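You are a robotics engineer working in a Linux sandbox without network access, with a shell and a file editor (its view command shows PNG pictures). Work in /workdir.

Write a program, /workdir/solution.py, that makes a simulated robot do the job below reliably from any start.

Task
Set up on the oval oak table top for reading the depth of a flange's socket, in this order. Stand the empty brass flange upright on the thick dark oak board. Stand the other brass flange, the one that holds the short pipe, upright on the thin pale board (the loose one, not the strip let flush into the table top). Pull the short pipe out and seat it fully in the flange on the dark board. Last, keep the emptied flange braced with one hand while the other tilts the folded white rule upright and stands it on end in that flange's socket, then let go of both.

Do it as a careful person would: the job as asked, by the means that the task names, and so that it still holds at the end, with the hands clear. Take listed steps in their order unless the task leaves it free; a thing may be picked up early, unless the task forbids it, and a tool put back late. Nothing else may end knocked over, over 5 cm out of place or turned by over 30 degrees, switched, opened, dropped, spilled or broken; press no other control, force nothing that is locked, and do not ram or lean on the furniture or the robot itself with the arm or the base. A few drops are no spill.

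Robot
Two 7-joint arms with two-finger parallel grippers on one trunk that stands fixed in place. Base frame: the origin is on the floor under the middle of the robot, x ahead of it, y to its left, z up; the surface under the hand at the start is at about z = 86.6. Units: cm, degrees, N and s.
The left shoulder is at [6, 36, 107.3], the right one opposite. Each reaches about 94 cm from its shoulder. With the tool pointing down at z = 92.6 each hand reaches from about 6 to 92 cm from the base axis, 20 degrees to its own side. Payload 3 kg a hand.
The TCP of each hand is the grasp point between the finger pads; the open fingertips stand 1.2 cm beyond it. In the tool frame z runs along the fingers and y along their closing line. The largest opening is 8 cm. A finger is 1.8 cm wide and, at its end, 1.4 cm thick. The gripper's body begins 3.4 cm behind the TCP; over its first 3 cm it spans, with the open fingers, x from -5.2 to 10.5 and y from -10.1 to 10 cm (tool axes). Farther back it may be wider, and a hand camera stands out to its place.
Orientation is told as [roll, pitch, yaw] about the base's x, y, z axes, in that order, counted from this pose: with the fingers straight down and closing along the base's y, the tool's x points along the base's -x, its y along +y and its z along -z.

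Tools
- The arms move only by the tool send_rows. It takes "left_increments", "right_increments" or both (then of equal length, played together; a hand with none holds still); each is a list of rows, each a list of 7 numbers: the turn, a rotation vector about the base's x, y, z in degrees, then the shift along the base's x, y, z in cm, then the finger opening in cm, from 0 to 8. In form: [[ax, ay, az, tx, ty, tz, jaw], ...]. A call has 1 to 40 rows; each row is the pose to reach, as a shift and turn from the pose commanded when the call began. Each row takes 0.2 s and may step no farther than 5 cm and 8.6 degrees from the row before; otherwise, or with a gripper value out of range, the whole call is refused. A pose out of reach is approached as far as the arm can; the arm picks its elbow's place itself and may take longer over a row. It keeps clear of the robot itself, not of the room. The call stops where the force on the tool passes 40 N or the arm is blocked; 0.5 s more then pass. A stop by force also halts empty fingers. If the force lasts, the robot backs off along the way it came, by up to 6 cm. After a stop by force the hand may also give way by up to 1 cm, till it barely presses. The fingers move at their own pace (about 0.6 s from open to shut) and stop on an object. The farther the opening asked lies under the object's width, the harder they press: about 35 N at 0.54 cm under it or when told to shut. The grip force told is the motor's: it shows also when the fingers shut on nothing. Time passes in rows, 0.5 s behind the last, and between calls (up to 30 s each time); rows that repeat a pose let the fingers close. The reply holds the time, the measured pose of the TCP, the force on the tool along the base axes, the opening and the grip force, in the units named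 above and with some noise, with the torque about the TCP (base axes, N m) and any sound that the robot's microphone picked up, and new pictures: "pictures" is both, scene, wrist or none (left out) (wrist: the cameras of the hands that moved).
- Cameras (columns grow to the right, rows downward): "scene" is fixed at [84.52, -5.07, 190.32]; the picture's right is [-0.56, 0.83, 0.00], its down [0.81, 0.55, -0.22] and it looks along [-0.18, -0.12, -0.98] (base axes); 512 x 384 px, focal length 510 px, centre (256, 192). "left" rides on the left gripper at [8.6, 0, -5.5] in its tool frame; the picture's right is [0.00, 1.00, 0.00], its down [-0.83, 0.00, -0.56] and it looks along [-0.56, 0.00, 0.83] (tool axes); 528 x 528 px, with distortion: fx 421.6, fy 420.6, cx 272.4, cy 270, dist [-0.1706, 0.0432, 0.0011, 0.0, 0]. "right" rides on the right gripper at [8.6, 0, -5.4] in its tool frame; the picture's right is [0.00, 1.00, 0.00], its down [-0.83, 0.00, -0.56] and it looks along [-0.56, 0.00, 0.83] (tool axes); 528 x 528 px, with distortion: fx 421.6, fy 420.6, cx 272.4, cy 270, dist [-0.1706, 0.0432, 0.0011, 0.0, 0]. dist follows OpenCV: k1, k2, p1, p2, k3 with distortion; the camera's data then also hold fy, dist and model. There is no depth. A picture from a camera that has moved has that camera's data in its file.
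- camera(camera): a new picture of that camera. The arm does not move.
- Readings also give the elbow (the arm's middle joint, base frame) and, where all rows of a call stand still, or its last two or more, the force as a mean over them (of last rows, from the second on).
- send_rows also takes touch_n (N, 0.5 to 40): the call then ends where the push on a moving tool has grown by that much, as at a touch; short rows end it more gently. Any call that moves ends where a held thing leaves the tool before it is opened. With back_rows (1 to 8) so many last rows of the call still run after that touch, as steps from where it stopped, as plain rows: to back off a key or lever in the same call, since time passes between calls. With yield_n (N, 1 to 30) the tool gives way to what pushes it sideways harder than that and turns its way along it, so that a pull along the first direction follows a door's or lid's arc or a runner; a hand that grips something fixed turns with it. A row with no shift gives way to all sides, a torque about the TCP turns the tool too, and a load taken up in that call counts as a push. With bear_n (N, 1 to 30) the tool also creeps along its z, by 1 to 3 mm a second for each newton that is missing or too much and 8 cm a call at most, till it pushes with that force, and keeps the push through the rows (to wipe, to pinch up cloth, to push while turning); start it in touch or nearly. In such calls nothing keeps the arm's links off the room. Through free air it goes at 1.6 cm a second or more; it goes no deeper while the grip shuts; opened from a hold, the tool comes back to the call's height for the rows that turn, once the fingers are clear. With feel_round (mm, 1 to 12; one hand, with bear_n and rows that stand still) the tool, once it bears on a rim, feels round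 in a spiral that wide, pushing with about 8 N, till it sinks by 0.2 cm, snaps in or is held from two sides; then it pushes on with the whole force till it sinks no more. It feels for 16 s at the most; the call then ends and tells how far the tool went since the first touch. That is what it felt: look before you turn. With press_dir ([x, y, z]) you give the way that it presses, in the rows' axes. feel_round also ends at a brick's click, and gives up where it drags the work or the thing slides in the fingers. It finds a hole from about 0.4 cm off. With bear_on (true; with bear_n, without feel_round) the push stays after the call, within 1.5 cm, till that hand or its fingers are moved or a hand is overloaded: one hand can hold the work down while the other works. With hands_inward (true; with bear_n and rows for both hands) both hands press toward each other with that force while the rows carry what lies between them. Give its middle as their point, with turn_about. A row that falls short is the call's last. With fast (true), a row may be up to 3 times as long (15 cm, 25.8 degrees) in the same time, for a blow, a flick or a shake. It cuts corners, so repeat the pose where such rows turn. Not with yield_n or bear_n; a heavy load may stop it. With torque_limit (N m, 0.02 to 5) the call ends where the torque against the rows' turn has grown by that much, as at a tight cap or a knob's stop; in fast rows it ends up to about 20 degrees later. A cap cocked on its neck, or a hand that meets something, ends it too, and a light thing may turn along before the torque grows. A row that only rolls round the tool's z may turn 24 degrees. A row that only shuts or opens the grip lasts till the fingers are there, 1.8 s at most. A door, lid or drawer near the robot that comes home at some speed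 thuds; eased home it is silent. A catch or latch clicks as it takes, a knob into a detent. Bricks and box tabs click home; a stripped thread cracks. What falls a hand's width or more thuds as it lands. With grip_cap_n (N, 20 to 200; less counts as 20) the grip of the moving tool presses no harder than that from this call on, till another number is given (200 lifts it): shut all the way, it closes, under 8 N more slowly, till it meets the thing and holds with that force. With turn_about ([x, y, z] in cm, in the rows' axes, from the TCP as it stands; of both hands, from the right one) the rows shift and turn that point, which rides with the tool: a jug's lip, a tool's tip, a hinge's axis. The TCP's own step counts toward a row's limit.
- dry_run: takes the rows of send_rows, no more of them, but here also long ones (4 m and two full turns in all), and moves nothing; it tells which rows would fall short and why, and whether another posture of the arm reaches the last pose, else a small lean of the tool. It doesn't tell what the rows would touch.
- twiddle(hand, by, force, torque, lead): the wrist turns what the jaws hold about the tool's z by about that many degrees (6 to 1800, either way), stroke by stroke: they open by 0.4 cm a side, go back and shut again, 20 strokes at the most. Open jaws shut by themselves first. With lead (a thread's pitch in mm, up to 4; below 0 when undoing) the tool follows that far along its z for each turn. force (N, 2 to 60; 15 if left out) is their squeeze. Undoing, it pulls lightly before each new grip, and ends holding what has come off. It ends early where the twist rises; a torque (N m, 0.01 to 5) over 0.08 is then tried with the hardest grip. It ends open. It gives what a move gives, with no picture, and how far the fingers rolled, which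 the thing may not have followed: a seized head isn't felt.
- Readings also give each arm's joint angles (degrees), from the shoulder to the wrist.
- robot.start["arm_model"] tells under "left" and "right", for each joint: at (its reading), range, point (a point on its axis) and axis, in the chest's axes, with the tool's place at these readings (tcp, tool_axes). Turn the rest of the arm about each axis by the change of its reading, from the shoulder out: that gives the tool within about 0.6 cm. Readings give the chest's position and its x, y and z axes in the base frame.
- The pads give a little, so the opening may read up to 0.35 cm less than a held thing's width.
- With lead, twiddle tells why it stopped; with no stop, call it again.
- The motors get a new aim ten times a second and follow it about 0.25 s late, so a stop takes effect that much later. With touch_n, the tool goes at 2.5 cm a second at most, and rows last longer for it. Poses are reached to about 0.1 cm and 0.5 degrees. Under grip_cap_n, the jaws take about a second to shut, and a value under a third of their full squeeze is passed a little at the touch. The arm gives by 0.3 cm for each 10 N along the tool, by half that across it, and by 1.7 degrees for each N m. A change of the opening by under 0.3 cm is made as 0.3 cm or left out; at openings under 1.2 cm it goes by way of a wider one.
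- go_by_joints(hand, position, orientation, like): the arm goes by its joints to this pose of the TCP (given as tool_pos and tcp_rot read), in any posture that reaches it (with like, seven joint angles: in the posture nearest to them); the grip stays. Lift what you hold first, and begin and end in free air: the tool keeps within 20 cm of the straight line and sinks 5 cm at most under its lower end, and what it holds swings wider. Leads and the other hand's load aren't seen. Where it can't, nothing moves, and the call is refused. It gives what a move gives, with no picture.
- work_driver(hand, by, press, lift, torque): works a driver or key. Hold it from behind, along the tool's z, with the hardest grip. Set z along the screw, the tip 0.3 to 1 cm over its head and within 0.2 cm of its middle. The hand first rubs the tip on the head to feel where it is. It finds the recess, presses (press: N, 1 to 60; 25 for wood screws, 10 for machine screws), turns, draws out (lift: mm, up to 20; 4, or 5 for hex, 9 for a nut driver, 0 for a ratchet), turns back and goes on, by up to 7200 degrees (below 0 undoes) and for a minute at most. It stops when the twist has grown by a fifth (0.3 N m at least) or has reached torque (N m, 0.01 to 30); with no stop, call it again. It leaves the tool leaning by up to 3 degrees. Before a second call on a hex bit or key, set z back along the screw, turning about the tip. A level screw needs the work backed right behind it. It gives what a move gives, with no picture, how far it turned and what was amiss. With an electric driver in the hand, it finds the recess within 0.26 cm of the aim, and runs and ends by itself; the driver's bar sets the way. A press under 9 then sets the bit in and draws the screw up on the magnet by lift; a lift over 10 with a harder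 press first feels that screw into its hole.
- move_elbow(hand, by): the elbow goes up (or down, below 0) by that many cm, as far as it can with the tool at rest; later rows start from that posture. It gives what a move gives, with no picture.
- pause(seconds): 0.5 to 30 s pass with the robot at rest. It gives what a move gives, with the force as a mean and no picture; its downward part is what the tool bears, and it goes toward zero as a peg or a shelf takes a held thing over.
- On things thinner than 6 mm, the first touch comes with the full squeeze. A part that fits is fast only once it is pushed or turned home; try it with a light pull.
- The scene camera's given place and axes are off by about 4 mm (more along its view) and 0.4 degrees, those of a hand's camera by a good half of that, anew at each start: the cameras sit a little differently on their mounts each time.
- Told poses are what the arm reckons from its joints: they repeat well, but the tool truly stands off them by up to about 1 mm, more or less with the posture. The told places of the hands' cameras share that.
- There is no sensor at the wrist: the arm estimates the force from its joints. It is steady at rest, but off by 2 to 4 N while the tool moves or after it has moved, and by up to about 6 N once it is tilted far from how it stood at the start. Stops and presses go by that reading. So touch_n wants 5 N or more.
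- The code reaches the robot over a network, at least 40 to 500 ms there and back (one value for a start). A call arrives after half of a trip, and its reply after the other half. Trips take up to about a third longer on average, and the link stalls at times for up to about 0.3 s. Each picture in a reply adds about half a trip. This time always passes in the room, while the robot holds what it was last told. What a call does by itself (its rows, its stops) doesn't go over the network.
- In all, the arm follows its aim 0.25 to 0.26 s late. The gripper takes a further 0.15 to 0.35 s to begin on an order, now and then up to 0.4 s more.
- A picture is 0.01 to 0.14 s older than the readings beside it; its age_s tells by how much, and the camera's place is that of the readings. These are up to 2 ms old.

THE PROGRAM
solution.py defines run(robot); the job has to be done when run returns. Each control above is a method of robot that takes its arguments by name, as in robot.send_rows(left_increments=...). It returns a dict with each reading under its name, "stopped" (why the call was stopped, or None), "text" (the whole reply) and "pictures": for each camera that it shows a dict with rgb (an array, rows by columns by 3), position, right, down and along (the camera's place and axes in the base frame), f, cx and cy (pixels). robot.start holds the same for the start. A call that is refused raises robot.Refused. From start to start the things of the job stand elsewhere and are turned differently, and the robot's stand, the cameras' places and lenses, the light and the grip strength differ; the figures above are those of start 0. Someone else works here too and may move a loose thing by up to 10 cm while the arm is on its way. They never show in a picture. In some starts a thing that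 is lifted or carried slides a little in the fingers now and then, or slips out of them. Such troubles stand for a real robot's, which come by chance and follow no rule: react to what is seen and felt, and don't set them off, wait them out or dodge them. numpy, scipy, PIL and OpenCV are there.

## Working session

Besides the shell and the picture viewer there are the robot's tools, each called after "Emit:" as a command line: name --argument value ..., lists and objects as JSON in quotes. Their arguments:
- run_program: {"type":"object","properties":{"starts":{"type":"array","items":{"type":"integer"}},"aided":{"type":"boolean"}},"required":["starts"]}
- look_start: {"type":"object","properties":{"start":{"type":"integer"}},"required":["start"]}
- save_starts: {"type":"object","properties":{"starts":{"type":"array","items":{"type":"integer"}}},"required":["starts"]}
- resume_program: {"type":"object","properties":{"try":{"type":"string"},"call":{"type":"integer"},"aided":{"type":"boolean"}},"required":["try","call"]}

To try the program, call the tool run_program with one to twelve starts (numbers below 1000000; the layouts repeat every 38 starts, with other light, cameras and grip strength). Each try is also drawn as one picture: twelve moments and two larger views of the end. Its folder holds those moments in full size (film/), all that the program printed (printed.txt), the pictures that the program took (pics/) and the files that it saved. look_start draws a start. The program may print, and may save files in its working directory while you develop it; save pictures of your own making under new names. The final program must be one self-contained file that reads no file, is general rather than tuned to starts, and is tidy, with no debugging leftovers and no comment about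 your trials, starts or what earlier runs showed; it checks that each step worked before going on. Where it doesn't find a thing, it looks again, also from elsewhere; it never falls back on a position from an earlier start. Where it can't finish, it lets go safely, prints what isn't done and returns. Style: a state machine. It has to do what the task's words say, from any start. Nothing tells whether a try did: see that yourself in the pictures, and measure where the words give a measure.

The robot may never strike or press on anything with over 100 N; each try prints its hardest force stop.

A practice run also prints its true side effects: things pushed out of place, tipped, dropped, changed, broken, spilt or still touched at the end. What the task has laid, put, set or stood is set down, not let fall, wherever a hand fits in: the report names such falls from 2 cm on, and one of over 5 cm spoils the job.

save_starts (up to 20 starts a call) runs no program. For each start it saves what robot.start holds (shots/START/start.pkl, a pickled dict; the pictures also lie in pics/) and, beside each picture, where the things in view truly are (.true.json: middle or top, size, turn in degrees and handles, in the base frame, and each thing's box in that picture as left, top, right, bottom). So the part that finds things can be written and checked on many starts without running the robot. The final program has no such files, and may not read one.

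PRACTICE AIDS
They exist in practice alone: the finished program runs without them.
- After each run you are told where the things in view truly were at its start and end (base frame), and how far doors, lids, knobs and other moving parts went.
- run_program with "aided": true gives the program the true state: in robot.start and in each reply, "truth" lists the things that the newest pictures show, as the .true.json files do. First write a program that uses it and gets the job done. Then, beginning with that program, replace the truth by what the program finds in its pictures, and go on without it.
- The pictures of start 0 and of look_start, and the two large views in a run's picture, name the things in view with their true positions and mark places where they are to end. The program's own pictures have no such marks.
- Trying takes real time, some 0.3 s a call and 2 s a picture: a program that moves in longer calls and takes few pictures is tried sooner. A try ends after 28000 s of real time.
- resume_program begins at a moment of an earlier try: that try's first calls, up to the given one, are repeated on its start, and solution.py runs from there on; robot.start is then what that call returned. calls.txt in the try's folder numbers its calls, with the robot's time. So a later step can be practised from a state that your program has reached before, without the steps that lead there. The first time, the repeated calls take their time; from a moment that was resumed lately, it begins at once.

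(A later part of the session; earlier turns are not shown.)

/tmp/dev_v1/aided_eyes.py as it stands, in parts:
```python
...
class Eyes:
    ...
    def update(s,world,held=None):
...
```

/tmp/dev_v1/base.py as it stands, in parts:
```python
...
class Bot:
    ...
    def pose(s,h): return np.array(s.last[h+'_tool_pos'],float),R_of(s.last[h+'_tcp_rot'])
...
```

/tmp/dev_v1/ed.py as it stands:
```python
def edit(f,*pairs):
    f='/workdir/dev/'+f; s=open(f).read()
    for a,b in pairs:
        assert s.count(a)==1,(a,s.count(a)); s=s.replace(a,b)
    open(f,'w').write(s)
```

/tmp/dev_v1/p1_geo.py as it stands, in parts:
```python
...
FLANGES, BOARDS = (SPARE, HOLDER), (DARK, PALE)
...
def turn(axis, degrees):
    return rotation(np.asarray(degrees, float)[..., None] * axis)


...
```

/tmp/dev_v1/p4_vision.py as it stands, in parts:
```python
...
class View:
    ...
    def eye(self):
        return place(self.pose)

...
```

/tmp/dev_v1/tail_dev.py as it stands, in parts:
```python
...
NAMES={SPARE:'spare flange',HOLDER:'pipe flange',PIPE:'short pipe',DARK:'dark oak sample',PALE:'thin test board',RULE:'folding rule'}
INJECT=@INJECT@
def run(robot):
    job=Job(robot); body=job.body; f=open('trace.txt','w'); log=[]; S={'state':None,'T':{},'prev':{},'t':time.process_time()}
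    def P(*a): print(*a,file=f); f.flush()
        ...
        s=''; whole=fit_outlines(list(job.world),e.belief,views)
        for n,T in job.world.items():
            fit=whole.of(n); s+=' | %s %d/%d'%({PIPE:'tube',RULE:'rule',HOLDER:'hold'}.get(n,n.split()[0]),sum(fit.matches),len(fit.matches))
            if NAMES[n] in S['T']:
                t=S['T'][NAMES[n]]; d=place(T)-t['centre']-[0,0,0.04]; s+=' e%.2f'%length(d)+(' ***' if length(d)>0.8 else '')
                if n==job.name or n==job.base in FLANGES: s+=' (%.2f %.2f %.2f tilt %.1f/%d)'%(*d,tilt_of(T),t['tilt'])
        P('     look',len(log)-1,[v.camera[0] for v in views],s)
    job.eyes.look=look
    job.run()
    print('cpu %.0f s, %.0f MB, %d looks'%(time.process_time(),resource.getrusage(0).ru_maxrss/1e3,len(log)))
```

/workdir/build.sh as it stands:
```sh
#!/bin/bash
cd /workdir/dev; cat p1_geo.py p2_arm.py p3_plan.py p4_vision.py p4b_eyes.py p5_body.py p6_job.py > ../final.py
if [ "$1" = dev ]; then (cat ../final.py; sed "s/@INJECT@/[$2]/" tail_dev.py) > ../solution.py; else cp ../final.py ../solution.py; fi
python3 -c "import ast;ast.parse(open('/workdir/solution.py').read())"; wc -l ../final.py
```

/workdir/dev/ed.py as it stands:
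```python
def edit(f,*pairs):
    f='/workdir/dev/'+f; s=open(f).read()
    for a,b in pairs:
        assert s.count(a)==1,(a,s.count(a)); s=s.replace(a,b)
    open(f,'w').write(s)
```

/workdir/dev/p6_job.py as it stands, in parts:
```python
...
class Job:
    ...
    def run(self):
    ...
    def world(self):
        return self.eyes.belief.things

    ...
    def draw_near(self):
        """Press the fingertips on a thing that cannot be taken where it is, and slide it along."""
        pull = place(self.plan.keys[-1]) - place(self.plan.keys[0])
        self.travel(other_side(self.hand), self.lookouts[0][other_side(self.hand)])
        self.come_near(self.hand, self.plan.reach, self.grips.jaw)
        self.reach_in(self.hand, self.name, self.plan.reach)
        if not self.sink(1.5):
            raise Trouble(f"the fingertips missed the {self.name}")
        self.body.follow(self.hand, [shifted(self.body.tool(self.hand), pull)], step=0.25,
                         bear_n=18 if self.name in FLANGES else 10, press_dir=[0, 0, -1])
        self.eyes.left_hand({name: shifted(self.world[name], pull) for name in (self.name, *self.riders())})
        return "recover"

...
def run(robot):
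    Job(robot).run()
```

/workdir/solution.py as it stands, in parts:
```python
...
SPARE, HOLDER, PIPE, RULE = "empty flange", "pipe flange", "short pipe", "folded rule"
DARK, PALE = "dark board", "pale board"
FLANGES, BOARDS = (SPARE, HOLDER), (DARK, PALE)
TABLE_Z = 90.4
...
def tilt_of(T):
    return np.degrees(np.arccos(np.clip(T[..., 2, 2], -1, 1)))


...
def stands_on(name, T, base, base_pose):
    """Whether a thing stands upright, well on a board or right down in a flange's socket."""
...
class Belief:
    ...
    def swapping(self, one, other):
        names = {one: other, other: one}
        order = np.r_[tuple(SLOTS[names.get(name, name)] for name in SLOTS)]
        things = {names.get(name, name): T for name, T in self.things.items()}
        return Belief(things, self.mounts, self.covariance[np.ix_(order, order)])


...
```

```bash
cd /workdir; python3 - <<'E'
exec(open('/workdir/dev/ed.py').read())
edit('p6_job.py',("pull)], step=0.25,","pull)], step=0.4,"))
edit('tail_dev.py',("""    job.run()
""","""    if OPTIONS.get('inland'):
        job.inland=np.linspace(*[(*p,TABLE_Z) for p in OPTIONS['inland']],7); job.eyes.handled.update(OPTIONS.get('handled',[RULE]))
        inner=job.eyes.look
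        def named(*a,**k):
            inner(*a,**k); W=job.world
            if HOLDER in W and DARK in W and stands_on(HOLDER,W[HOLDER],DARK,W[DARK]): job.eyes.belief=job.eyes.belief.swapping(SPARE,HOLDER)
        job.eyes.look=named
    if OPTIONS.get('drag'):
        oldplan=job.plan_step; left=dict(OPTIONS['drag'])
        def plan_step():
            if left.get(job.name,0)>0 and (job.name in FLANGES or abs(tilt_of(job.world[job.name])-90)<25) and (job.name in job.eyes.handled or job.name in FLANGES):
                left[job.name]-=0.5; return None,None,False
            return oldplan()
        job.plan_step=plan_step
    job.run()
"""),("INJECT=@INJECT@\n","INJECT=@INJECT@\nOPTIONS=dict(@OPTIONS@)\n"))
s=open('/workdir/build.sh').read().replace('sed "s/@INJECT@/[$2]/" tail_dev.py','sed "s/@INJECT@/[$2]/; s/@OPTIONS@/$3/" tail_dev.py'); open('/workdir/build.sh','w').write(s)
E
./build.sh dev "" "inland=[(91.2,-26.6),(87.5,0)],drag={RULE:1}"; grep -n "^OPTIONS\|^INJECT" solution.py
```

```text
1925 ../final.py
1931:INJECT=[]
1932:OPTIONS=dict(inland=[(91.2,-26.6),(87.5,0)],drag={RULE:1})
```

Emit:
resume_program --try "026_start1009" --call 91 --aided true

```text
start 1009: the program ran to its end; ended at 297 s after 15 calls; force stops 0; side effects: none; picture: runs/027_start1009/film.png
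truly, at the start (base frame, cm): spare flange middle [91.2, -26.6, 93.6], turned 114.0 degrees; dark oak sample middle [76.3, -40.2, 92.3], turned -124.0 degrees; pipe flange middle [87.5, 0.0, 93.6], turned -105.0 degrees; thin test board middle [64.3, -4.9, 91.0], turned -45.0 degrees; short pipe middle [87.5, 0.0, 97.1], turned -125.0 degrees; spare flange socket top [91.2, -26.6, 91.2], turned 102.0 degrees; folding rule middle [67.9, -30.6, 92.1], turned 35.0 degrees; flange socket top [87.5, 0.0, 91.3], turned -135.0 degrees; wireless charger middle [75.3, 12.0, 88.5], turned -143.0 degrees; foam mounting pad middle [75.2, 12.0, 87.2], turned -143.0 degrees
truly, at the end (base frame, cm): spare flange middle [76.4, -40.3, 97.4], turned 114.0 degrees; dark oak sample middle [76.3, -40.2, 92.3], turned -124.0 degrees; pipe flange middle [64.3, -5.0, 94.8], turned -106.0 degrees; thin test board middle [64.3, -4.9, 91.0], turned -45.0 degrees; short pipe middle [76.3, -40.3, 100.9], turned -125.0 degrees; spare flange socket top [76.4, -40.3, 95.0], turned 102.0 degrees; folding rule middle [78.4, -8.0, 91.3], turned 54.0 degrees; flange socket top [64.3, -5.0, 92.5], turned -135.0 degrees; wireless charger middle [75.3, 12.0, 88.5], turned -143.0 degrees; foam mounting pad middle [75.2, 12.0, 87.2], turned -143.0 degrees; paint brush middle [59.0, 47.0, 86.8], turned 45.0 degrees
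Not done: the empty flange is not seen standing on the dark board.
Not done: the pipe flange is not seen standing on the pale board.
Not done: the short pipe is not seen standing in the empty flange.
Not done: the folded rule is not seen standing in the pipe flange.
cpu 62 s, 191 MB, 3 looks
```

```bash
cd /workdir; python3 - <<'E'
exec(open('/workdir/dev/ed.py').read())
src=open('/workdir/dev/tail_dev.py').read()
a=src.index("        inner=job.eyes.look"); b=src.index("    if OPTIONS.get('drag')")
edit('tail_dev.py',(src[a:b],"""        oldcall('send_rows',right_increments=[[0]*6+[8]],left_increments=[[0]*6+[8]],pictures='both')
        for t in body.reading['truth']:
            for n,tn in NAMES.items():
                if tn==t['name'] and n not in OPTIONS.get('handled',[RULE]):
                    R=turn(Z,t['yaw']+90.*(n==DARK)) if n in BOARDS else turn(Z,float(t['yaw']))@turn(Y,90.)@turn(Z,90.*(t['tilt']>45)) if n==RULE else np.eye(3)
                    job.world[n]=pose(R,np.array(t['centre'])+[0,0,.04])
"""))
E
./build.sh dev "" "inland=[(91.2,-26.6),(87.5,0)],drag={RULE:1}"
```

```text
1925 ../final.py
```

Emit:
resume_program --try "026_start1009" --call 91 --aided true

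```text
start 1009: the program ran to its end; ended at 406 s after 62 calls; force stops 0; side effects: none; picture: runs/028_start1009/film.png
truly, at the start (base frame, cm): spare flange middle [91.2, -26.6, 93.6], turned 114.0 degrees; dark oak sample middle [76.3, -40.2, 92.3], turned -124.0 degrees; pipe flange middle [87.5, 0.0, 93.6], turned -105.0 degrees; thin test board middle [64.3, -4.9, 91.0], turned -45.0 degrees; short pipe middle [87.5, 0.0, 97.1], turned -125.0 degrees; spare flange socket top [91.2, -26.6, 91.2], turned 102.0 degrees; folding rule middle [67.9, -30.6, 92.1], turned 35.0 degrees; flange socket top [87.5, 0.0, 91.3], turned -135.0 degrees; wireless charger middle [75.3, 12.0, 88.5], turned -143.0 degrees; foam mounting pad middle [75.2, 12.0, 87.2], turned -143.0 degrees
truly, at the end (base frame, cm): spare flange middle [76.4, -40.3, 97.4], turned 114.0 degrees; dark oak sample middle [76.3, -40.2, 92.3], turned -124.0 degrees; pipe flange middle [64.2, -4.9, 94.8], turned -106.0 degrees; thin test board middle [64.3, -4.9, 91.0], turned -45.0 degrees; short pipe middle [76.3, -40.3, 100.9], turned -125.0 degrees; folding rule middle [64.3, -4.8, 104.2], turned 24.0 degrees; flange socket top [64.2, -4.9, 92.5], turned -135.0 degrees; wireless charger middle [75.3, 12.0, 88.5], turned -143.0 degrees; foam mounting pad middle [75.2, 12.0, 87.2], turned -143.0 degrees; paint brush middle [59.0, 47.0, 86.8], turned 45.0 degrees
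All four steps are done.
cpu 42 s, 249 MB, 16 looks
```

```bash
cd /workdir; cut -c1-230 runs/028_start1009/trace.txt | grep -v go_by | head -90
```

```text
== survey None right cpu 0
  t236.2 send_rows right 1  [57.02, -31.02, 129.98] F [-1.0, 1.3, 0.8] w 7.98 0.1  
       again folded rule found  23.9s
     look 0 ['s', 'r', 'l']  | empty 48/55 e0.15 | dark 72/75 e0.12 | hold 70/72 e0.10 | pale 44/52 e0.10 | tube 41/46 e0.11 | rule 69/83 e0.23
== choose None right cpu 25
== draw_near folded rule right cpu 26
  t269.4 send_rows right 6  [75.16, -7.97, 104.49] F [-1.8, 0.9, 0.5] w 0.0 34.8  
  t270.3 send_rows right 1  [75.18, -8.0, 104.48] F [-0.7, 1.0, -1.1] w 0.0 35.1  
     look 1 ['s', 'r']  | empty 15/18 e0.22 | dark 26/26 e0.17 | hold 5/5 e0.10 (-0.02 0.09 -0.05 tilt 0.0/0) | pale 11/14 e0.11 | tube 14/14 e0.16 | rule 37/42 e0.26 (0.12 0.01 -0.23 tilt 89.9/90)
  t274.8 send_rows right 16 {'touch_n': 12} [77.08, -7.94, 98.28] F [-0.2, -0.1, 0.8] w 0.0 34.9  
  t275.7 send_rows right 1  [77.07, -7.94, 98.29] F [-0.2, 0.0, 0.8] w 0.0 34.6  
     look 2 ['s', 'r']  | empty 15/18 e0.22 | dark 26/26 e0.15 | hold 4/4 e0.10 (-0.05 0.09 -0.02 tilt 0.0/0) | pale 4/4 e0.08 | tube 14/14 e0.15 | rule 37/37 e0.22 (0.10 0.02 -0.19 tilt 89.9/90)
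  t279.0 send_rows right 10 {'touch_n': 12} [78.49, -8.02, 94.02] F [-0.1, -0.1, -0.2] w 0.0 34.9  
  t279.9 send_rows right 1  [78.48, -8.02, 94.04] F [0.1, -0.1, -0.5] w 0.0 34.8  
     look 3 ['s', 'r']  | empty 15/18 e0.23 | dark 26/26 e0.14 | hold 3/3 e0.12 (-0.06 0.11 -0.00 tilt 0.1/0) | pale 4/4 e0.07 | tube 14/14 e0.14 | rule 23/23 e0.20 (0.08 0.04 -0.18 tilt 89.9/90)
  t282.1 send_rows right 5 {'touch_n': 7} [78.54, -8.06, 93.5] F [-1.7, -1.7, -1.5] w 0.0 34.0 stopped in row 5 (right hand): the force on the tool changed by as much as was asked; the commanded pose now lies on the row's line, as
  t290.7 send_rows right 40 {'bear_n': 10} [72.43, -18.56, 93.5] F [-0.3, 2.7, 9.6] w 0.0 35.0  
       truth folded rule [72.4, -18.5, 91.2] 53.0 90 [90.4, 92.1] in hand [-0.8 -0.1  2.2]
  t292.0 send_rows right 3 {'bear_n': 10} [72.05, -19.31, 93.5] F [1.1, 2.7, 10.0] w 0.0 34.8  
       truth folded rule [72.0, -19.3, 91.2] 53.0 90 [90.4, 92.1] in hand [-0.7 -0.   2.2]
== recover folded rule right cpu 27
  t294.1 pause right 0  [72.05, -19.31, 93.5] F [0.7, 2.4, 10.6] w 0.0 34.7  
  t298.1 send_rows right 17  [68.6, -19.52, 104.75] F [-2.8, -0.1, -2.0] w 0.0 34.7  
       truth folded rule [71.9, -19.4, 91.3] 53.0 90 [90.4, 92.1] in hand [-0.8 -0.1 13.8]
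  t299.8 send_rows right 5  [68.62, -19.56, 116.06] F [-0.8, 1.0, -0.3] w 0.0 35.1  
  t301.4 send_rows right 2  [68.61, -19.55, 116.04] F [-0.5, 1.4, -0.7] w 7.98 0.1  
  t302.4 send_rows left 2  [56.0, 25.01, 123.96] F [-0.6, -2.9, -0.3] w 7.98 0.0  
== survey folded rule right cpu 27
  t309.5 send_rows right 1  [57.01, -30.97, 129.98] F [-0.6, 1.8, 1.2] w 7.98 0.0  
       again folded rule found  0.1s
     look 4 ['s', 'r', 'l']  | empty 46/54 e0.22 | dark 71/75 e0.14 | hold 67/72 e0.12 (-0.04 0.10 0.06 tilt 0.1/0) | pale 46/53 e0.07 | tube 42/46 e0.17 | rule 74/89 e0.16 (0.05 0.00 -0.15 tilt 90.0/90)
== choose folded rule right cpu 28
== brace folded rule right cpu 31
  t320.7 send_rows left 8  [69.89, 4.84, 99.63] F [-1.7, 0.6, 0.8] w 7.98 0.0  
  t321.5 send_rows left 1  [69.91, 4.87, 99.58] F [-1.4, 0.8, 0.6] w 7.98 0.0  
     look 5 ['s', 'l']  | empty 18/22 e0.19 | dark 39/40 e0.13 | hold 52/54 e0.17 (-0.00 0.17 -0.01 tilt 0.1/0) | pale 27/34 e0.14 | tube 14/14 e0.14 | rule 51/54 e0.23 (0.09 0.06 -0.21 tilt 90.0/90)
  t326.0 send_rows left 16 {'touch_n': 12} [66.78, -0.51, 97.82] F [-2.7, 1.3, 2.3] w 7.98 0.1  
  t326.9 send_rows left 1  [66.81, -0.48, 97.82] F [-2.7, 1.3, 2.4] w 7.98 0.1  
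     look 6 ['s', 'l']  | empty 15/18 e0.17 | dark 37/38 e0.13 | hold 46/48 e0.21 (0.03 0.21 -0.01 tilt 0.1/0) | pale 14/17 e0.18 | tube 14/14 e0.14 | rule 46/46 e0.26 (0.13 0.08 -0.20 tilt 89.9/90)
  t330.1 send_rows left 10 {'touch_n': 12} [64.66, -4.24, 96.77] F [-1.9, 1.2, -0.3] w 7.98 0.1  
  t331.0 send_rows left 1  [64.66, -4.24, 96.8] F [-2.1, 1.1, 0.1] w 7.98 0.1  
     look 7 ['s', 'l']  | empty 15/18 e0.19 | dark 33/34 e0.16 | hold 27/30 e0.21 (0.06 0.20 -0.02 tilt 0.1/0) | pale 7/11 e0.20 | tube 14/14 e0.17 | rule 41/41 e0.28 (0.17 0.08 -0.21 tilt 89.9/90)
  t333.4 send_rows left 2  [64.66, -4.23, 96.8] F [-2.5, 1.1, 0.1] w 6.57 45.1  
== approach folded rule right cpu 33
  t338.0 send_rows right 6  [69.77, -22.37, 102.84] F [-0.1, 0.8, 1.4] w 5.79 0.2  
  t338.9 send_rows right 1  [69.77, -22.35, 102.82] F [0.2, 0.7, 1.3] w 5.79 0.1  
     look 8 ['s', 'r']  | empty 14/15 e0.28 | dark 16/18 e0.26 | hold 17/17 e0.14 (0.09 0.08 -0.07 tilt 0.2/0) | pale 14/22 e0.14 | tube 14/14 e0.23 | rule 32/32 e0.32 (0.14 0.01 -0.29 tilt 90.0/90)
== grasp folded rule right cpu 33
  t343.3 send_rows right 16 {'touch_n': 12} [70.79, -21.06, 96.36] F [0.0, -0.4, 0.7] w 5.79 0.0  
  t344.2 send_rows right 1  [70.79, -21.06, 96.37] F [0.3, -0.5, 0.8] w 5.79 0.1  
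     look 9 ['s', 'r']  | empty 15/18 e0.32 | dark 18/18 e0.29 | hold 14/14 e0.15 (0.12 0.06 -0.07 tilt 0.3/0) | pale 9/13 e0.15 | tube 14/14 e0.26 | rule 22/22 e0.33 (0.17 -0.02 -0.28 tilt 90.1/90)
  t347.4 send_rows right 10 {'touch_n': 12} [71.46, -20.23, 92.01] F [-0.4, -1.3, -0.1] w 5.79 0.0  
  t348.2 send_rows right 1  [71.46, -20.24, 92.01] F [-0.3, -1.1, -0.1] w 5.79 0.0  
     look 10 ['s', 'r']  | empty 14/18 e0.33 | dark 21/21 e0.29 | hold 13/13 e0.15 (0.12 0.07 -0.06 tilt 0.3/0) | pale 9/10 e0.21 | tube 14/14 e0.27 | rule 15/15 e0.32 (0.17 -0.03 -0.27 tilt 90.1/90)
  t350.4 send_rows right 2  [71.45, -20.24, 92.01] F [-0.6, -1.5, -0.5] w 3.36 45.3  
== lift folded rule right cpu 34
  t351.8 send_rows right 4  [71.44, -20.23, 94.63] F [-0.3, 0.8, -4.9] w 3.36 44.6  
       truth folded rule [72.0, -19.5, 93.8] 53.0 90 [93.0, 94.7] in hand [-0.7 -0.   1. ]
  t352.6 send_rows right 1  [71.44, -20.23, 94.6] F [-0.4, 0.7, -4.9] w 3.36 45.3  
     look 11 ['s', 'r']  | empty 15/18 e0.31 | dark 18/19 e0.25 | hold 14/14 e0.14 (0.07 0.11 -0.05 tilt 0.3/0) | pale 9/12 e0.12 | tube 14/14 e0.22 | rule 15/15 e0.21 (0.07 0.08 -0.19 tilt 90.0/90)
== carry folded rule right cpu 35
  t362.2 send_rows right 40  [67.38, -19.09, 111.02] F [-1.9, -2.7, -1.6] w 3.36 44.9  
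       truth folded rule [67.2, -18.5, 110.0] -34.0 96 [98.2, 121.8] in hand [-0.7  0.   1. ]
  t367.1 send_rows right 21  [63.71, -5.73, 113.39] F [-2.2, -1.8, -3.8] w 3.36 44.7  
       truth folded rule [64.2, -5.1, 112.5] 27.0 90 [100.8, 124.3] in hand [-0.7  0.   1. ]
  t367.9 send_rows right 1  [63.71, -5.71, 113.41] F [-2.5, -2.4, -3.7] w 3.36 45.0  
     look 12 ['s', 'r', 'l']  | empty 15/18 e0.29 | dark 33/34 e0.25 | hold 18/20 e0.18 (0.11 0.13 -0.06 tilt 0.5/0) | pale 8/10 e0.14 | tube 14/14 e0.23 | rule 13/18 e0.26 (0.03 0.03 -0.25 tilt 0.5/90)
== set_down folded rule right cpu 36
  t370.7 send_rows right 3  [63.83, -5.59, 111.85] F [-1.7, 1.7, -4.6] w 3.36 44.9  
       truth folded rule [64.3, -4.9, 111.0] -130.0 90 [99.2, 122.7] in hand [-0.6 -0.   1. ]
  t371.6 send_rows right 1  [63.83, -5.59, 111.86] F [-1.6, 1.8, -4.8] w 3.36 45.1  
     look 13 ['s', 'r', 'l']  | empty 15/18 e0.32 | dark 33/34 e0.27 | hold 17/19 e0.17 (0.11 0.11 -0.07 tilt 0.5/0) | pale 7/9 e0.14 | tube 14/14 e0.25 | rule 15/20 e0.21 (0.03 0.05 -0.20 tilt 0.3/90)
  t373.9 send_rows right 1  [63.92, -5.53, 111.37] F [-1.6, -0.5, -4.1] w 3.36 45.2  
       truth folded rule [64.4, -4.9, 110.5] 150.0 89 [98.7, 122.3] in hand [-0.7  0.   1. ]
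  t379.1 send_rows right 29 {'touch_n': 7} [63.87, -5.5, 105.15] F [-2.1, -0.8, -3.3] w 3.36 44.5 stopped in row 23 (right hand): the force on the tool changed by as much as was asked; the commanded pose now lies on the row's line
       truth folded rule [64.4, -4.8, 104.3] 151.0 90 [92.5, 116.0] in hand [-0.6  0.   1.1]
== release folded rule right cpu 38
  t380.3 send_rows right 2  [63.87, -5.51, 105.15] F [-2.1, -1.0, -3.6] w 5.76 0.0  
  t382.9 send_rows right 10  [57.47, -14.13, 107.78] F [-2.6, 0.3, -4.0] w 5.76 0.1  
  t383.8 send_rows right 1  [57.49, -14.11, 107.76] F [-2.7, 0.1, -4.0] w 5.76 0.0  
       again folded rule found  3.5s
     look 14 ['s', 'r']  | empty 15/18 e0.41 | dark 25/26 e0.35 | hold 25/27 e0.19 (0.03 0.05 -0.18 tilt 0.5/0) | pale 9/15 e0.26 | tube 14/14 e0.32 | rule 20/23 e0.19 (0.06 0.01 -0.18 tilt 0.2/90)
  t389.5 send_rows right 4  [57.47, -14.12, 115.98] F [-1.7, -1.0, -3.0] w 5.76 0.1  
  t390.9 send_rows left 2  [64.67, -4.23, 96.79] F [-2.3, 0.9, 0.1] w 7.98 0.1  
  t393.6 send_rows left 10  [70.11, 5.0, 99.51] F [-2.2, -0.4, 0.2] w 7.98 0.0  
  t395.8 send_rows left 8  [70.1, 5.0, 115.96] F [-2.5, 0.3, 0.6] w 7.98 0.1  
== survey folded rule right cpu 42
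  t405.6 send_rows right 1  [57.04, -30.96, 129.98] F [0.8, 0.8, 1.5] w 5.76 0.1  
     look 15 ['s', 'r', 'l']  | empty 39/48 e0.36 | dark 73/75 e0.34 | hold 57/63 e0.22 (0.03 0.04 -0.22 tilt 0.4/0) | pale 44/51 e0.29 | tube 38/40 e0.28 | rule 29/38 e0.15 (0.05 0.03 -0.14 tilt 0.2/90)
== choose folded rule right cpu 42
```

View /workdir/runs/028_start1009/film.png

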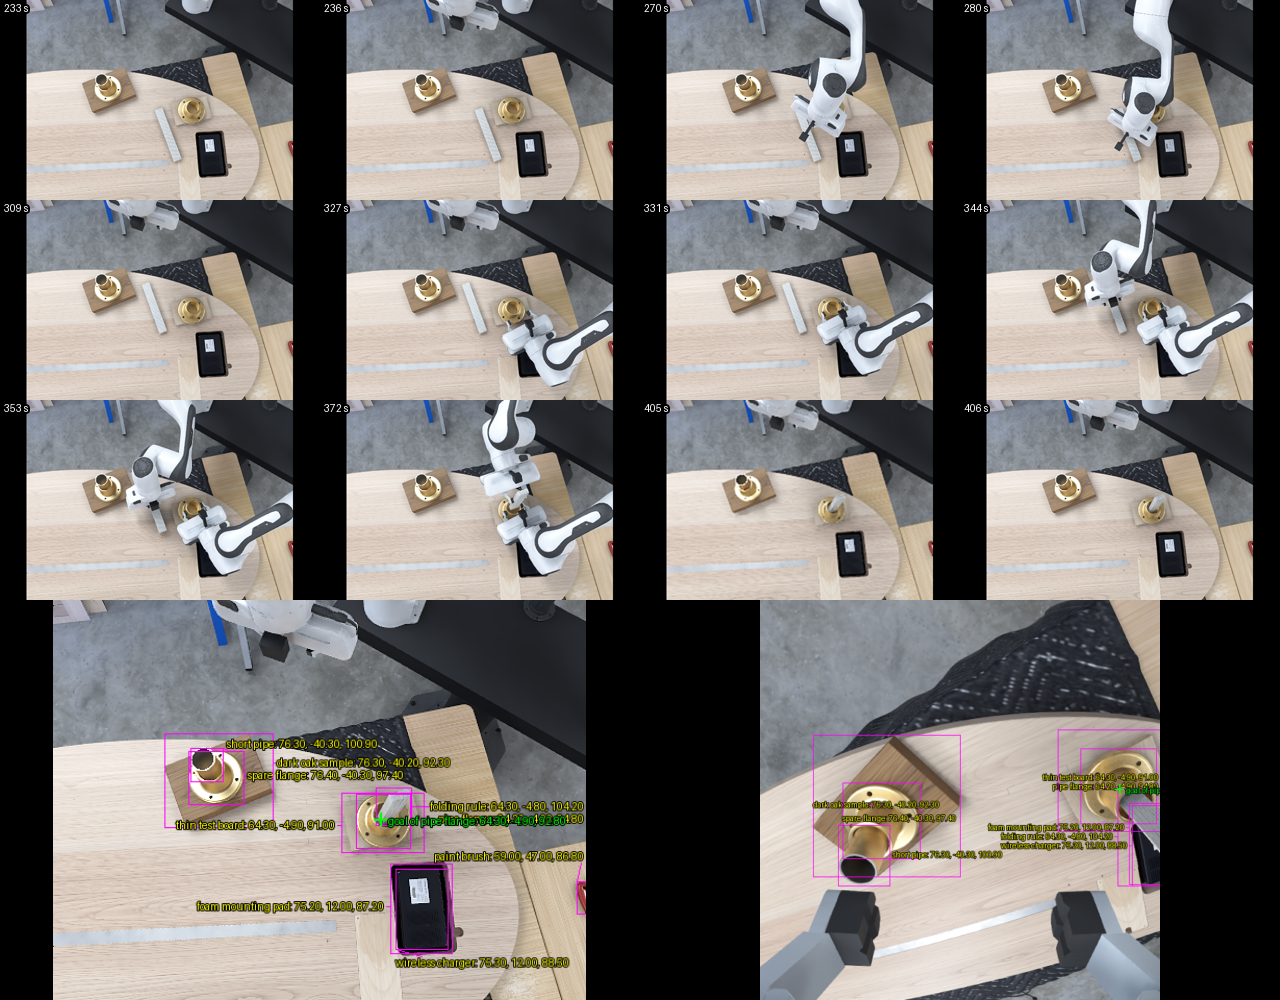

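```bash
cd /workdir; ./build.sh dev "(PIPE,6,26),(RULE,4,22)" "drag={PIPE:1}"; cat dev/sum.py
```

```text
1925 ../final.py
import sys,re,glob
for pat in sys.argv[1:]:
  for d in sorted(glob.glob(f'/workdir/runs/{pat}*')):
    try: L=open(d+'/trace.txt').read().split('\n')
    except OSError: print(d,'no trace'); continue
    st=' '.join(l.split()[1][:4]+('' if l.split()[1]!='approach' else ':'+l.split()[2][:5]) for l in L if l.startswith('=='))
    st=re.sub(r'choo appr:(\w+) gras lift carr set_ rele',r'<\1>',st).replace('choo brac appr:folde gras lift carr set_ rele','<rule>')
    print('#####',d.split('/')[-1],st)
    for l in L:
        if '!!' in l or 'LOST' in l or ('feel_round' in l and l.startswith('  t')): print('  ',l.strip()[:170])
        elif '***' in l: print('  ',' '.join(l.split()[:2]),[p.strip() for p in l.split('|') if '***' in p])
    sets=[i for i,l in enumerate(L) if l.startswith('== set_down short')]
    for i in sets:
        j=next((k for k in range(i+1,len(L)) if L[k].startswith('==')),len(L)); n=sum("'touch_n': 7" in l for l in L[i:j])
        if n>1: print('   pipe sinks',n)
```

Emit:
run_program --starts '[400,401,402,403,404,405,406,407]' --aided true

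```text
start 400: the program ran to its end; ended at 426 s after 170 calls; force stops 0; side effects: none; picture: runs/029_start400/film.png
truly, at the start (base frame, cm): spare flange middle [72.8, -19.1, 93.6], turned -135.0 degrees; dark oak sample middle [89.8, -32.1, 92.3], turned -57.0 degrees; pipe flange middle [84.0, -3.5, 93.6], turned -105.0 degrees; thin test board middle [60.8, -8.5, 91.0], turned -45.0 degrees; short pipe middle [84.0, -3.5, 97.1], turned -125.0 degrees; spare flange socket top [72.8, -19.1, 91.2], turned -147.0 degrees; folding rule middle [58.8, -28.1, 92.1], turned -71.0 degrees; flange socket top [84.0, -3.5, 91.3], turned -135.0 degrees; wireless charger middle [71.7, 8.4, 88.5], turned -143.0 degrees; foam mounting pad middle [71.6, 8.5, 87.2], turned -143.0 degrees; paint brush middle [55.5, 43.5, 86.8], turned 45.0 degrees
truly, at the end (base frame, cm): spare flange middle [90.0, -32.1, 97.4], turned -135.0 degrees; dark oak sample middle [89.8, -32.1, 92.3], turned -57.0 degrees; pipe flange middle [60.7, -8.5, 94.8], turned -104.0 degrees; thin test board middle [60.8, -8.5, 91.0], turned -45.0 degrees; short pipe middle [90.0, -32.2, 100.9], turned -124.0 degrees; spare flange socket top [90.0, -32.1, 95.0], turned -147.0 degrees; folding rule middle [60.8, -8.4, 104.2], turned 28.0 degrees; flange socket top [60.7, -8.5, 92.5], turned -133.0 degrees; paint brush middle [55.5, 43.5, 86.8], turned 45.0 degrees; wireless charger middle [71.7, 8.4, 88.5], turned -143.0 degrees; foam mounting pad middle [71.6, 8.5, 87.2], turned -143.0 degrees; felt waxing block middle [50.2, 50.2, 87.8], turned -141.0 degrees
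carry: the right hand injected slip
carry: the right hand injected slip
All four steps are done.
cpu 66 s, 280 MB, 46 looks

start 401: the program ran to its end; ended at 599 s after 169 calls; force stops 0; side effects: chest folding rule was dropped, not set down; picture: runs/029_start401/film.png
truly, at the start (base frame, cm): spare flange middle [91.2, -26.6, 93.6], turned 114.0 degrees; dark oak sample middle [76.3, -40.2, 92.3], turned -124.0 degrees; pipe flange middle [87.5, 0.0, 93.6], turned -105.0 degrees; thin test board middle [64.3, -4.9, 91.0], turned -45.0 degrees; short pipe middle [87.5, 0.0, 97.1], turned -125.0 degrees; spare flange socket top [91.2, -26.6, 91.2], turned 102.0 degrees; folding rule middle [67.9, -30.6, 92.1], turned 35.0 degrees; flange socket top [87.5, 0.0, 91.3], turned -135.0 degrees; wireless charger middle [75.3, 12.0, 88.5], turned -143.0 degrees; foam mounting pad middle [75.2, 12.0, 87.2], turned -143.0 degrees
truly, at the end (base frame, cm): spare flange middle [76.3, -40.2, 97.4], turned 114.0 degrees; dark oak sample middle [76.3, -40.2, 92.3], turned -124.0 degrees; pipe flange middle [64.2, -5.0, 94.8], turned -106.0 degrees; thin test board middle [64.3, -4.9, 91.0], turned -45.0 degrees; short pipe middle [76.4, -40.3, 100.9], turned -124.0 degrees; spare flange socket top [76.3, -40.2, 95.0], turned 102.0 degrees; folding rule middle [71.2, -19.6, 91.3], turned 50.0 degrees; flange socket top [64.2, -5.0, 92.5], turned -136.0 degrees; wireless charger middle [75.3, 12.0, 88.5], turned -143.0 degrees; foam mounting pad middle [75.2, 12.0, 87.2], turned -143.0 degrees; paint brush middle [59.0, 47.0, 86.8], turned 45.0 degrees
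carry: the right hand injected slip
carry: the right hand injected slip
choose: no way found to move the folded rule
choose: no way found to move the folded rule
choose: no way found to move the folded rule
choose: no way found to move the folded rule
choose: no way found to move the folded rule
choose: no way found to move the folded rule
choose: no way found to move the folded rule
Not done: the folded rule is not seen standing in the pipe flange.
cpu 442 s, 296 MB, 45 looks

start 402: the program ran to its end; ended at 403 s after 179 calls; force stops 0; side effects: none; picture: runs/029_start402/film.png
truly, at the start (base frame, cm): spare flange middle [72.8, -19.1, 93.6], turned -135.0 degrees; dark oak sample middle [88.1, -33.4, 92.3], turned 21.0 degrees; pipe flange middle [84.0, -3.5, 93.6], turned -105.0 degrees; thin test board middle [60.8, -8.5, 91.0], turned -45.0 degrees; short pipe middle [84.0, -3.5, 97.1], turned -125.0 degrees; spare flange socket top [72.8, -19.1, 91.2], turned -147.0 degrees; folding rule middle [59.0, -22.1, 92.1], turned 119.0 degrees; flange socket top [84.0, -3.5, 91.3], turned -135.0 degrees; wireless charger middle [71.7, 8.4, 88.5], turned -143.0 degrees; foam mounting pad middle [71.6, 8.5, 87.2], turned -143.0 degrees
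truly, at the end (base frame, cm): spare flange middle [88.2, -33.5, 97.4], turned -135.0 degrees; dark oak sample middle [88.1, -33.4, 92.3], turned 21.0 degrees; pipe flange middle [60.8, -8.5, 94.8], turned -100.0 degrees; thin test board middle [60.8, -8.5, 91.0], turned -45.0 degrees; short pipe middle [88.3, -33.4, 100.9], turned -126.0 degrees; spare flange socket top [88.2, -33.5, 95.0], turned -147.0 degrees; folding rule middle [60.8, -8.5, 104.2], turned 88.0 degrees; flange socket top [60.8, -8.5, 92.5], turned -129.0 degrees; paint brush middle [55.5, 43.5, 86.8], turned 45.0 degrees; wireless charger middle [71.7, 8.4, 88.5], turned -143.0 degrees; foam mounting pad middle [71.6, 8.5, 87.2], turned -143.0 degrees
grasp: the empty flange is not where it was
lift: the right hand stopped in row 4 (right hand): the held thing left the tool; the commanded pose is now the measured one
lift: the right hand stopped in row 8 (right hand): the held thing left the tool; the commanded pose is now the measured one
carry: the right hand injected slip
All four steps are done.
cpu 55 s, 286 MB, 48 looks

start 403: the program ran to its end; ended at 384 s after 166 calls; force stops 0; side effects: none; picture: runs/029_start403/film.png
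truly, at the start (base frame, cm): spare flange middle [72.8, -19.1, 93.6], turned -135.0 degrees; dark oak sample middle [89.7, -29.3, 92.3], turned 176.0 degrees; pipe flange middle [84.0, -3.5, 93.6], turned -105.0 degrees; thin test board middle [60.8, -8.5, 91.0], turned -45.0 degrees; short pipe middle [84.0, -3.5, 97.1], turned -125.0 degrees; spare flange socket top [72.8, -19.1, 91.2], turned -147.0 degrees; folding rule middle [61.2, -32.1, 92.1], turned 157.0 degrees; flange socket top [84.0, -3.5, 91.3], turned -135.0 degrees; wireless charger middle [71.7, 8.4, 88.5], turned -143.0 degrees; foam mounting pad middle [71.6, 8.5, 87.2], turned -143.0 degrees; paint brush middle [55.5, 43.5, 86.8], turned 45.0 degrees; plywood cover plate middle [86.3, 6.4, 90.1], turned -143.0 degrees
truly, at the end (base frame, cm): spare flange middle [89.7, -29.3, 97.4], turned -136.0 degrees; dark oak sample middle [89.7, -29.3, 92.3], turned 176.0 degrees; pipe flange middle [60.8, -8.4, 94.8], turned -105.0 degrees; thin test board middle [60.8, -8.5, 91.0], turned -45.0 degrees; short pipe middle [89.8, -29.3, 100.9], turned -129.0 degrees; spare flange socket top [89.7, -29.3, 95.0], turned -148.0 degrees; folding rule middle [60.8, -8.3, 104.2], turned 28.0 degrees; flange socket top [60.8, -8.4, 92.5], turned -135.0 degrees; paint brush middle [55.5, 43.5, 86.8], turned 45.0 degrees; wireless charger middle [71.7, 8.4, 88.5], turned -143.0 degrees; foam mounting pad middle [71.6, 8.5, 87.2], turned -143.0 degrees
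carry: the right hand injected slip
carry: the right hand injected slip
All four steps are done.
cpu 80 s, 284 MB, 45 looks

start 404: the program ran to its end; ended at 567 s after 218 calls; force stops 1, the hardest at 45 N; side effects: none; picture: runs/029_start404/film.png
truly, at the start (base frame, cm): spare flange middle [87.8, -26.1, 93.6], turned -128.0 degrees; dark oak sample middle [73.1, -42.2, 92.3], turned 129.0 degrees; pipe flange middle [84.0, -3.5, 93.6], turned -105.0 degrees; thin test board middle [60.8, -8.5, 91.0], turned -45.0 degrees; short pipe middle [84.0, -3.5, 97.1], turned -125.0 degrees; spare flange socket top [87.8, -26.1, 91.2], turned -140.0 degrees; folding rule middle [59.8, -23.3, 92.1], turned -27.0 degrees; flange socket top [84.0, -3.5, 91.3], turned -135.0 degrees; wireless charger middle [71.7, 8.4, 88.5], turned -143.0 degrees; foam mounting pad middle [71.6, 8.5, 87.2], turned -143.0 degrees
truly, at the end (base frame, cm): spare flange middle [73.1, -42.2, 97.4], turned -128.0 degrees; dark oak sample middle [73.1, -42.2, 92.3], turned 129.0 degrees; pipe flange middle [60.1, -9.8, 94.8], turned -100.0 degrees; thin test board middle [60.8, -8.5, 91.0], turned -45.0 degrees; short pipe middle [73.0, -42.2, 100.9], turned -125.0 degrees; spare flange socket top [73.1, -42.2, 95.0], turned -140.0 degrees; folding rule middle [60.1, -9.5, 104.2], turned 157.0 degrees; flange socket top [60.2, -9.8, 92.5], turned -130.0 degrees; paint brush middle [55.5, 43.5, 86.8], turned 45.0 degrees; wireless charger middle [71.7, 8.4, 88.5], turned -143.0 degrees; foam mounting pad middle [71.6, 8.5, 87.2], turned -143.0 degrees
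carry: the right hand injected slip
carry: the right hand injected slip
set_down: the right hand fell short by 1.3 cm
put_back: the right hand stopped in row 16 (right hand): the force on the tool passed its limit at 45 N (the readings are from after the stop); the commanded pose is now the measured one
grasp: the folded rule is not where it was
All four steps are done.
cpu 210 s, 265 MB, 59 looks

start 405: the program ran to its end; ended at 715 s after 233 calls; force stops 0; side effects: none; picture: runs/029_start405/film.png
truly, at the start (base frame, cm): spare flange middle [76.4, -15.5, 93.6], turned -135.0 degrees; dark oak sample middle [95.5, -25.9, 92.3], turned 158.0 degrees; pipe flange middle [87.5, 0.0, 93.6], turned -105.0 degrees; thin test board middle [64.3, -4.9, 91.0], turned -45.0 degrees; short pipe middle [87.5, 0.0, 97.1], turned -125.0 degrees; spare flange socket top [76.4, -15.5, 91.2], turned -147.0 degrees; folding rule middle [67.7, -21.8, 92.1], turned 146.0 degrees; flange socket top [87.5, 0.0, 91.3], turned -135.0 degrees; wireless charger middle [75.3, 12.0, 88.5], turned -143.0 degrees; foam mounting pad middle [75.2, 12.0, 87.2], turned -143.0 degrees
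truly, at the end (base frame, cm): spare flange middle [95.6, -26.1, 97.4], turned -136.0 degrees; dark oak sample middle [95.5, -25.9, 92.3], turned 158.0 degrees; pipe flange middle [64.4, -4.9, 94.8], turned -105.0 degrees; thin test board middle [64.4, -4.9, 91.0], turned -45.0 degrees; short pipe middle [95.7, -26.2, 100.9], turned -140.0 degrees; spare flange socket top [95.6, -26.1, 95.0], turned -148.0 degrees; folding rule middle [51.7, -18.4, 87.4], turned 108.0 degrees; flange socket top [64.4, -4.9, 92.5], turned -134.0 degrees; wireless charger middle [75.3, 12.0, 88.5], turned -143.0 degrees; foam mounting pad middle [75.2, 12.0, 87.2], turned -143.0 degrees; paint brush middle [59.0, 47.0, 86.8], turned 45.0 degrees
approach: the empty flange is not where it was
carry: the right hand injected slip
carry: the right hand injected slip
choose: no way found to move the folded rule
choose: no way found to move the folded rule
choose: no way found to move the folded rule
choose: no way found to move the folded rule
choose: no way found to move the folded rule
choose: no way found to move the folded rule
choose: no way found to move the folded rule
choose: no way found to move the folded rule
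Not done: the folded rule is not seen standing in the pipe flange.
cpu 538 s, 346 MB, 58 looks

start 406: the program ran to its end; ended at 313 s after 143 calls; force stops 0; side effects: none; picture: runs/029_start406/film.png
truly, at the start (base frame, cm): spare flange middle [64.4, -31.7, 93.6], turned -123.0 degrees; dark oak sample middle [84.0, -35.4, 92.3], turned -43.0 degrees; pipe flange middle [84.0, -3.5, 93.6], turned -105.0 degrees; thin test board middle [60.8, -8.5, 91.0], turned -45.0 degrees; short pipe middle [84.0, -3.5, 97.1], turned -125.0 degrees; spare flange socket top [64.4, -31.7, 91.2], turned -135.0 degrees; folding rule middle [60.3, -22.1, 92.1], turned -135.0 degrees; flange socket top [84.0, -3.5, 91.3], turned -135.0 degrees; wireless charger middle [71.7, 8.4, 88.5], turned -143.0 degrees; foam mounting pad middle [71.6, 8.5, 87.2], turned -143.0 degrees; plywood cover plate middle [86.3, 6.4, 90.1], turned -143.0 degrees
truly, at the end (base frame, cm): spare flange middle [84.3, -35.5, 97.4], turned -121.0 degrees; dark oak sample middle [84.0, -35.4, 92.3], turned -43.0 degrees; pipe flange middle [60.8, -8.5, 94.8], turned -105.0 degrees; thin test board middle [60.8, -8.5, 91.0], turned -45.0 degrees; short pipe middle [84.4, -35.6, 100.9], turned -126.0 degrees; spare flange socket top [84.3, -35.5, 95.0], turned -133.0 degrees; folding rule middle [60.8, -8.4, 104.2], turned -153.0 degrees; flange socket top [60.8, -8.5, 92.5], turned -134.0 degrees; paint brush middle [55.5, 43.5, 86.8], turned 45.0 degrees; wireless charger middle [71.7, 8.4, 88.5], turned -143.0 degrees; foam mounting pad middle [71.6, 8.5, 87.2], turned -143.0 degrees; felt waxing block middle [50.2, 50.2, 87.8], turned -141.0 degrees
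grasp: the empty flange is not where it was
carry: the right hand injected slip
All four steps are done.
cpu 54 s, 279 MB, 40 looks

start 407: the program ran to its end; ended at 463 s after 193 calls; force stops 0; side effects: none; picture: runs/029_start407/film.png
truly, at the start (base frame, cm): spare flange middle [76.4, -22.6, 93.6], turned -135.0 degrees; dark oak sample middle [86.8, -38.7, 92.3], turned -134.0 degrees; pipe flange middle [87.6, -7.0, 93.6], turned -105.0 degrees; thin test board middle [64.3, -12.0, 91.0], turned -45.0 degrees; short pipe middle [87.6, -7.0, 97.1], turned -125.0 degrees; spare flange socket top [76.4, -22.6, 91.2], turned -147.0 degrees; folding rule middle [62.7, -30.2, 92.1], turned 175.0 degrees; flange socket top [87.6, -7.0, 91.3], turned -135.0 degrees; wireless charger middle [75.3, 4.9, 88.5], turned -143.0 degrees; foam mounting pad middle [75.2, 5.0, 87.2], turned -143.0 degrees; paint brush middle [59.0, 40.0, 86.8], turned 45.0 degrees
truly, at the end (base frame, cm): spare flange middle [86.9, -38.7, 97.4], turned -135.0 degrees; dark oak sample middle [86.8, -38.7, 92.3], turned -134.0 degrees; pipe flange middle [64.3, -12.0, 94.8], turned -112.0 degrees; thin test board middle [64.3, -12.0, 91.0], turned -45.0 degrees; short pipe middle [87.0, -38.8, 100.9], turned -141.0 degrees; spare flange socket top [86.9, -38.7, 95.0], turned -147.0 degrees; folding rule middle [64.3, -12.1, 104.2], turned -125.0 degrees; flange socket top [64.3, -12.0, 92.5], turned -141.0 degrees; paint brush middle [59.0, 40.0, 86.8], turned 45.0 degrees; felt waxing block middle [53.7, 46.7, 87.8], turned -141.0 degrees; sponge middle [37.8, 43.5, 87.6]
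put_back: the right hand stopped in row 2 (right hand): the held thing left the tool; the commanded pose is now the measured one
carry: the right hand injected slip
carry: the right hand injected slip
carry: the right hand stopped in row 5 (right hand): the held thing left the tool; the commanded pose is now the measured one
All four steps are done.
cpu 128 s, 311 MB, 51 looks
```

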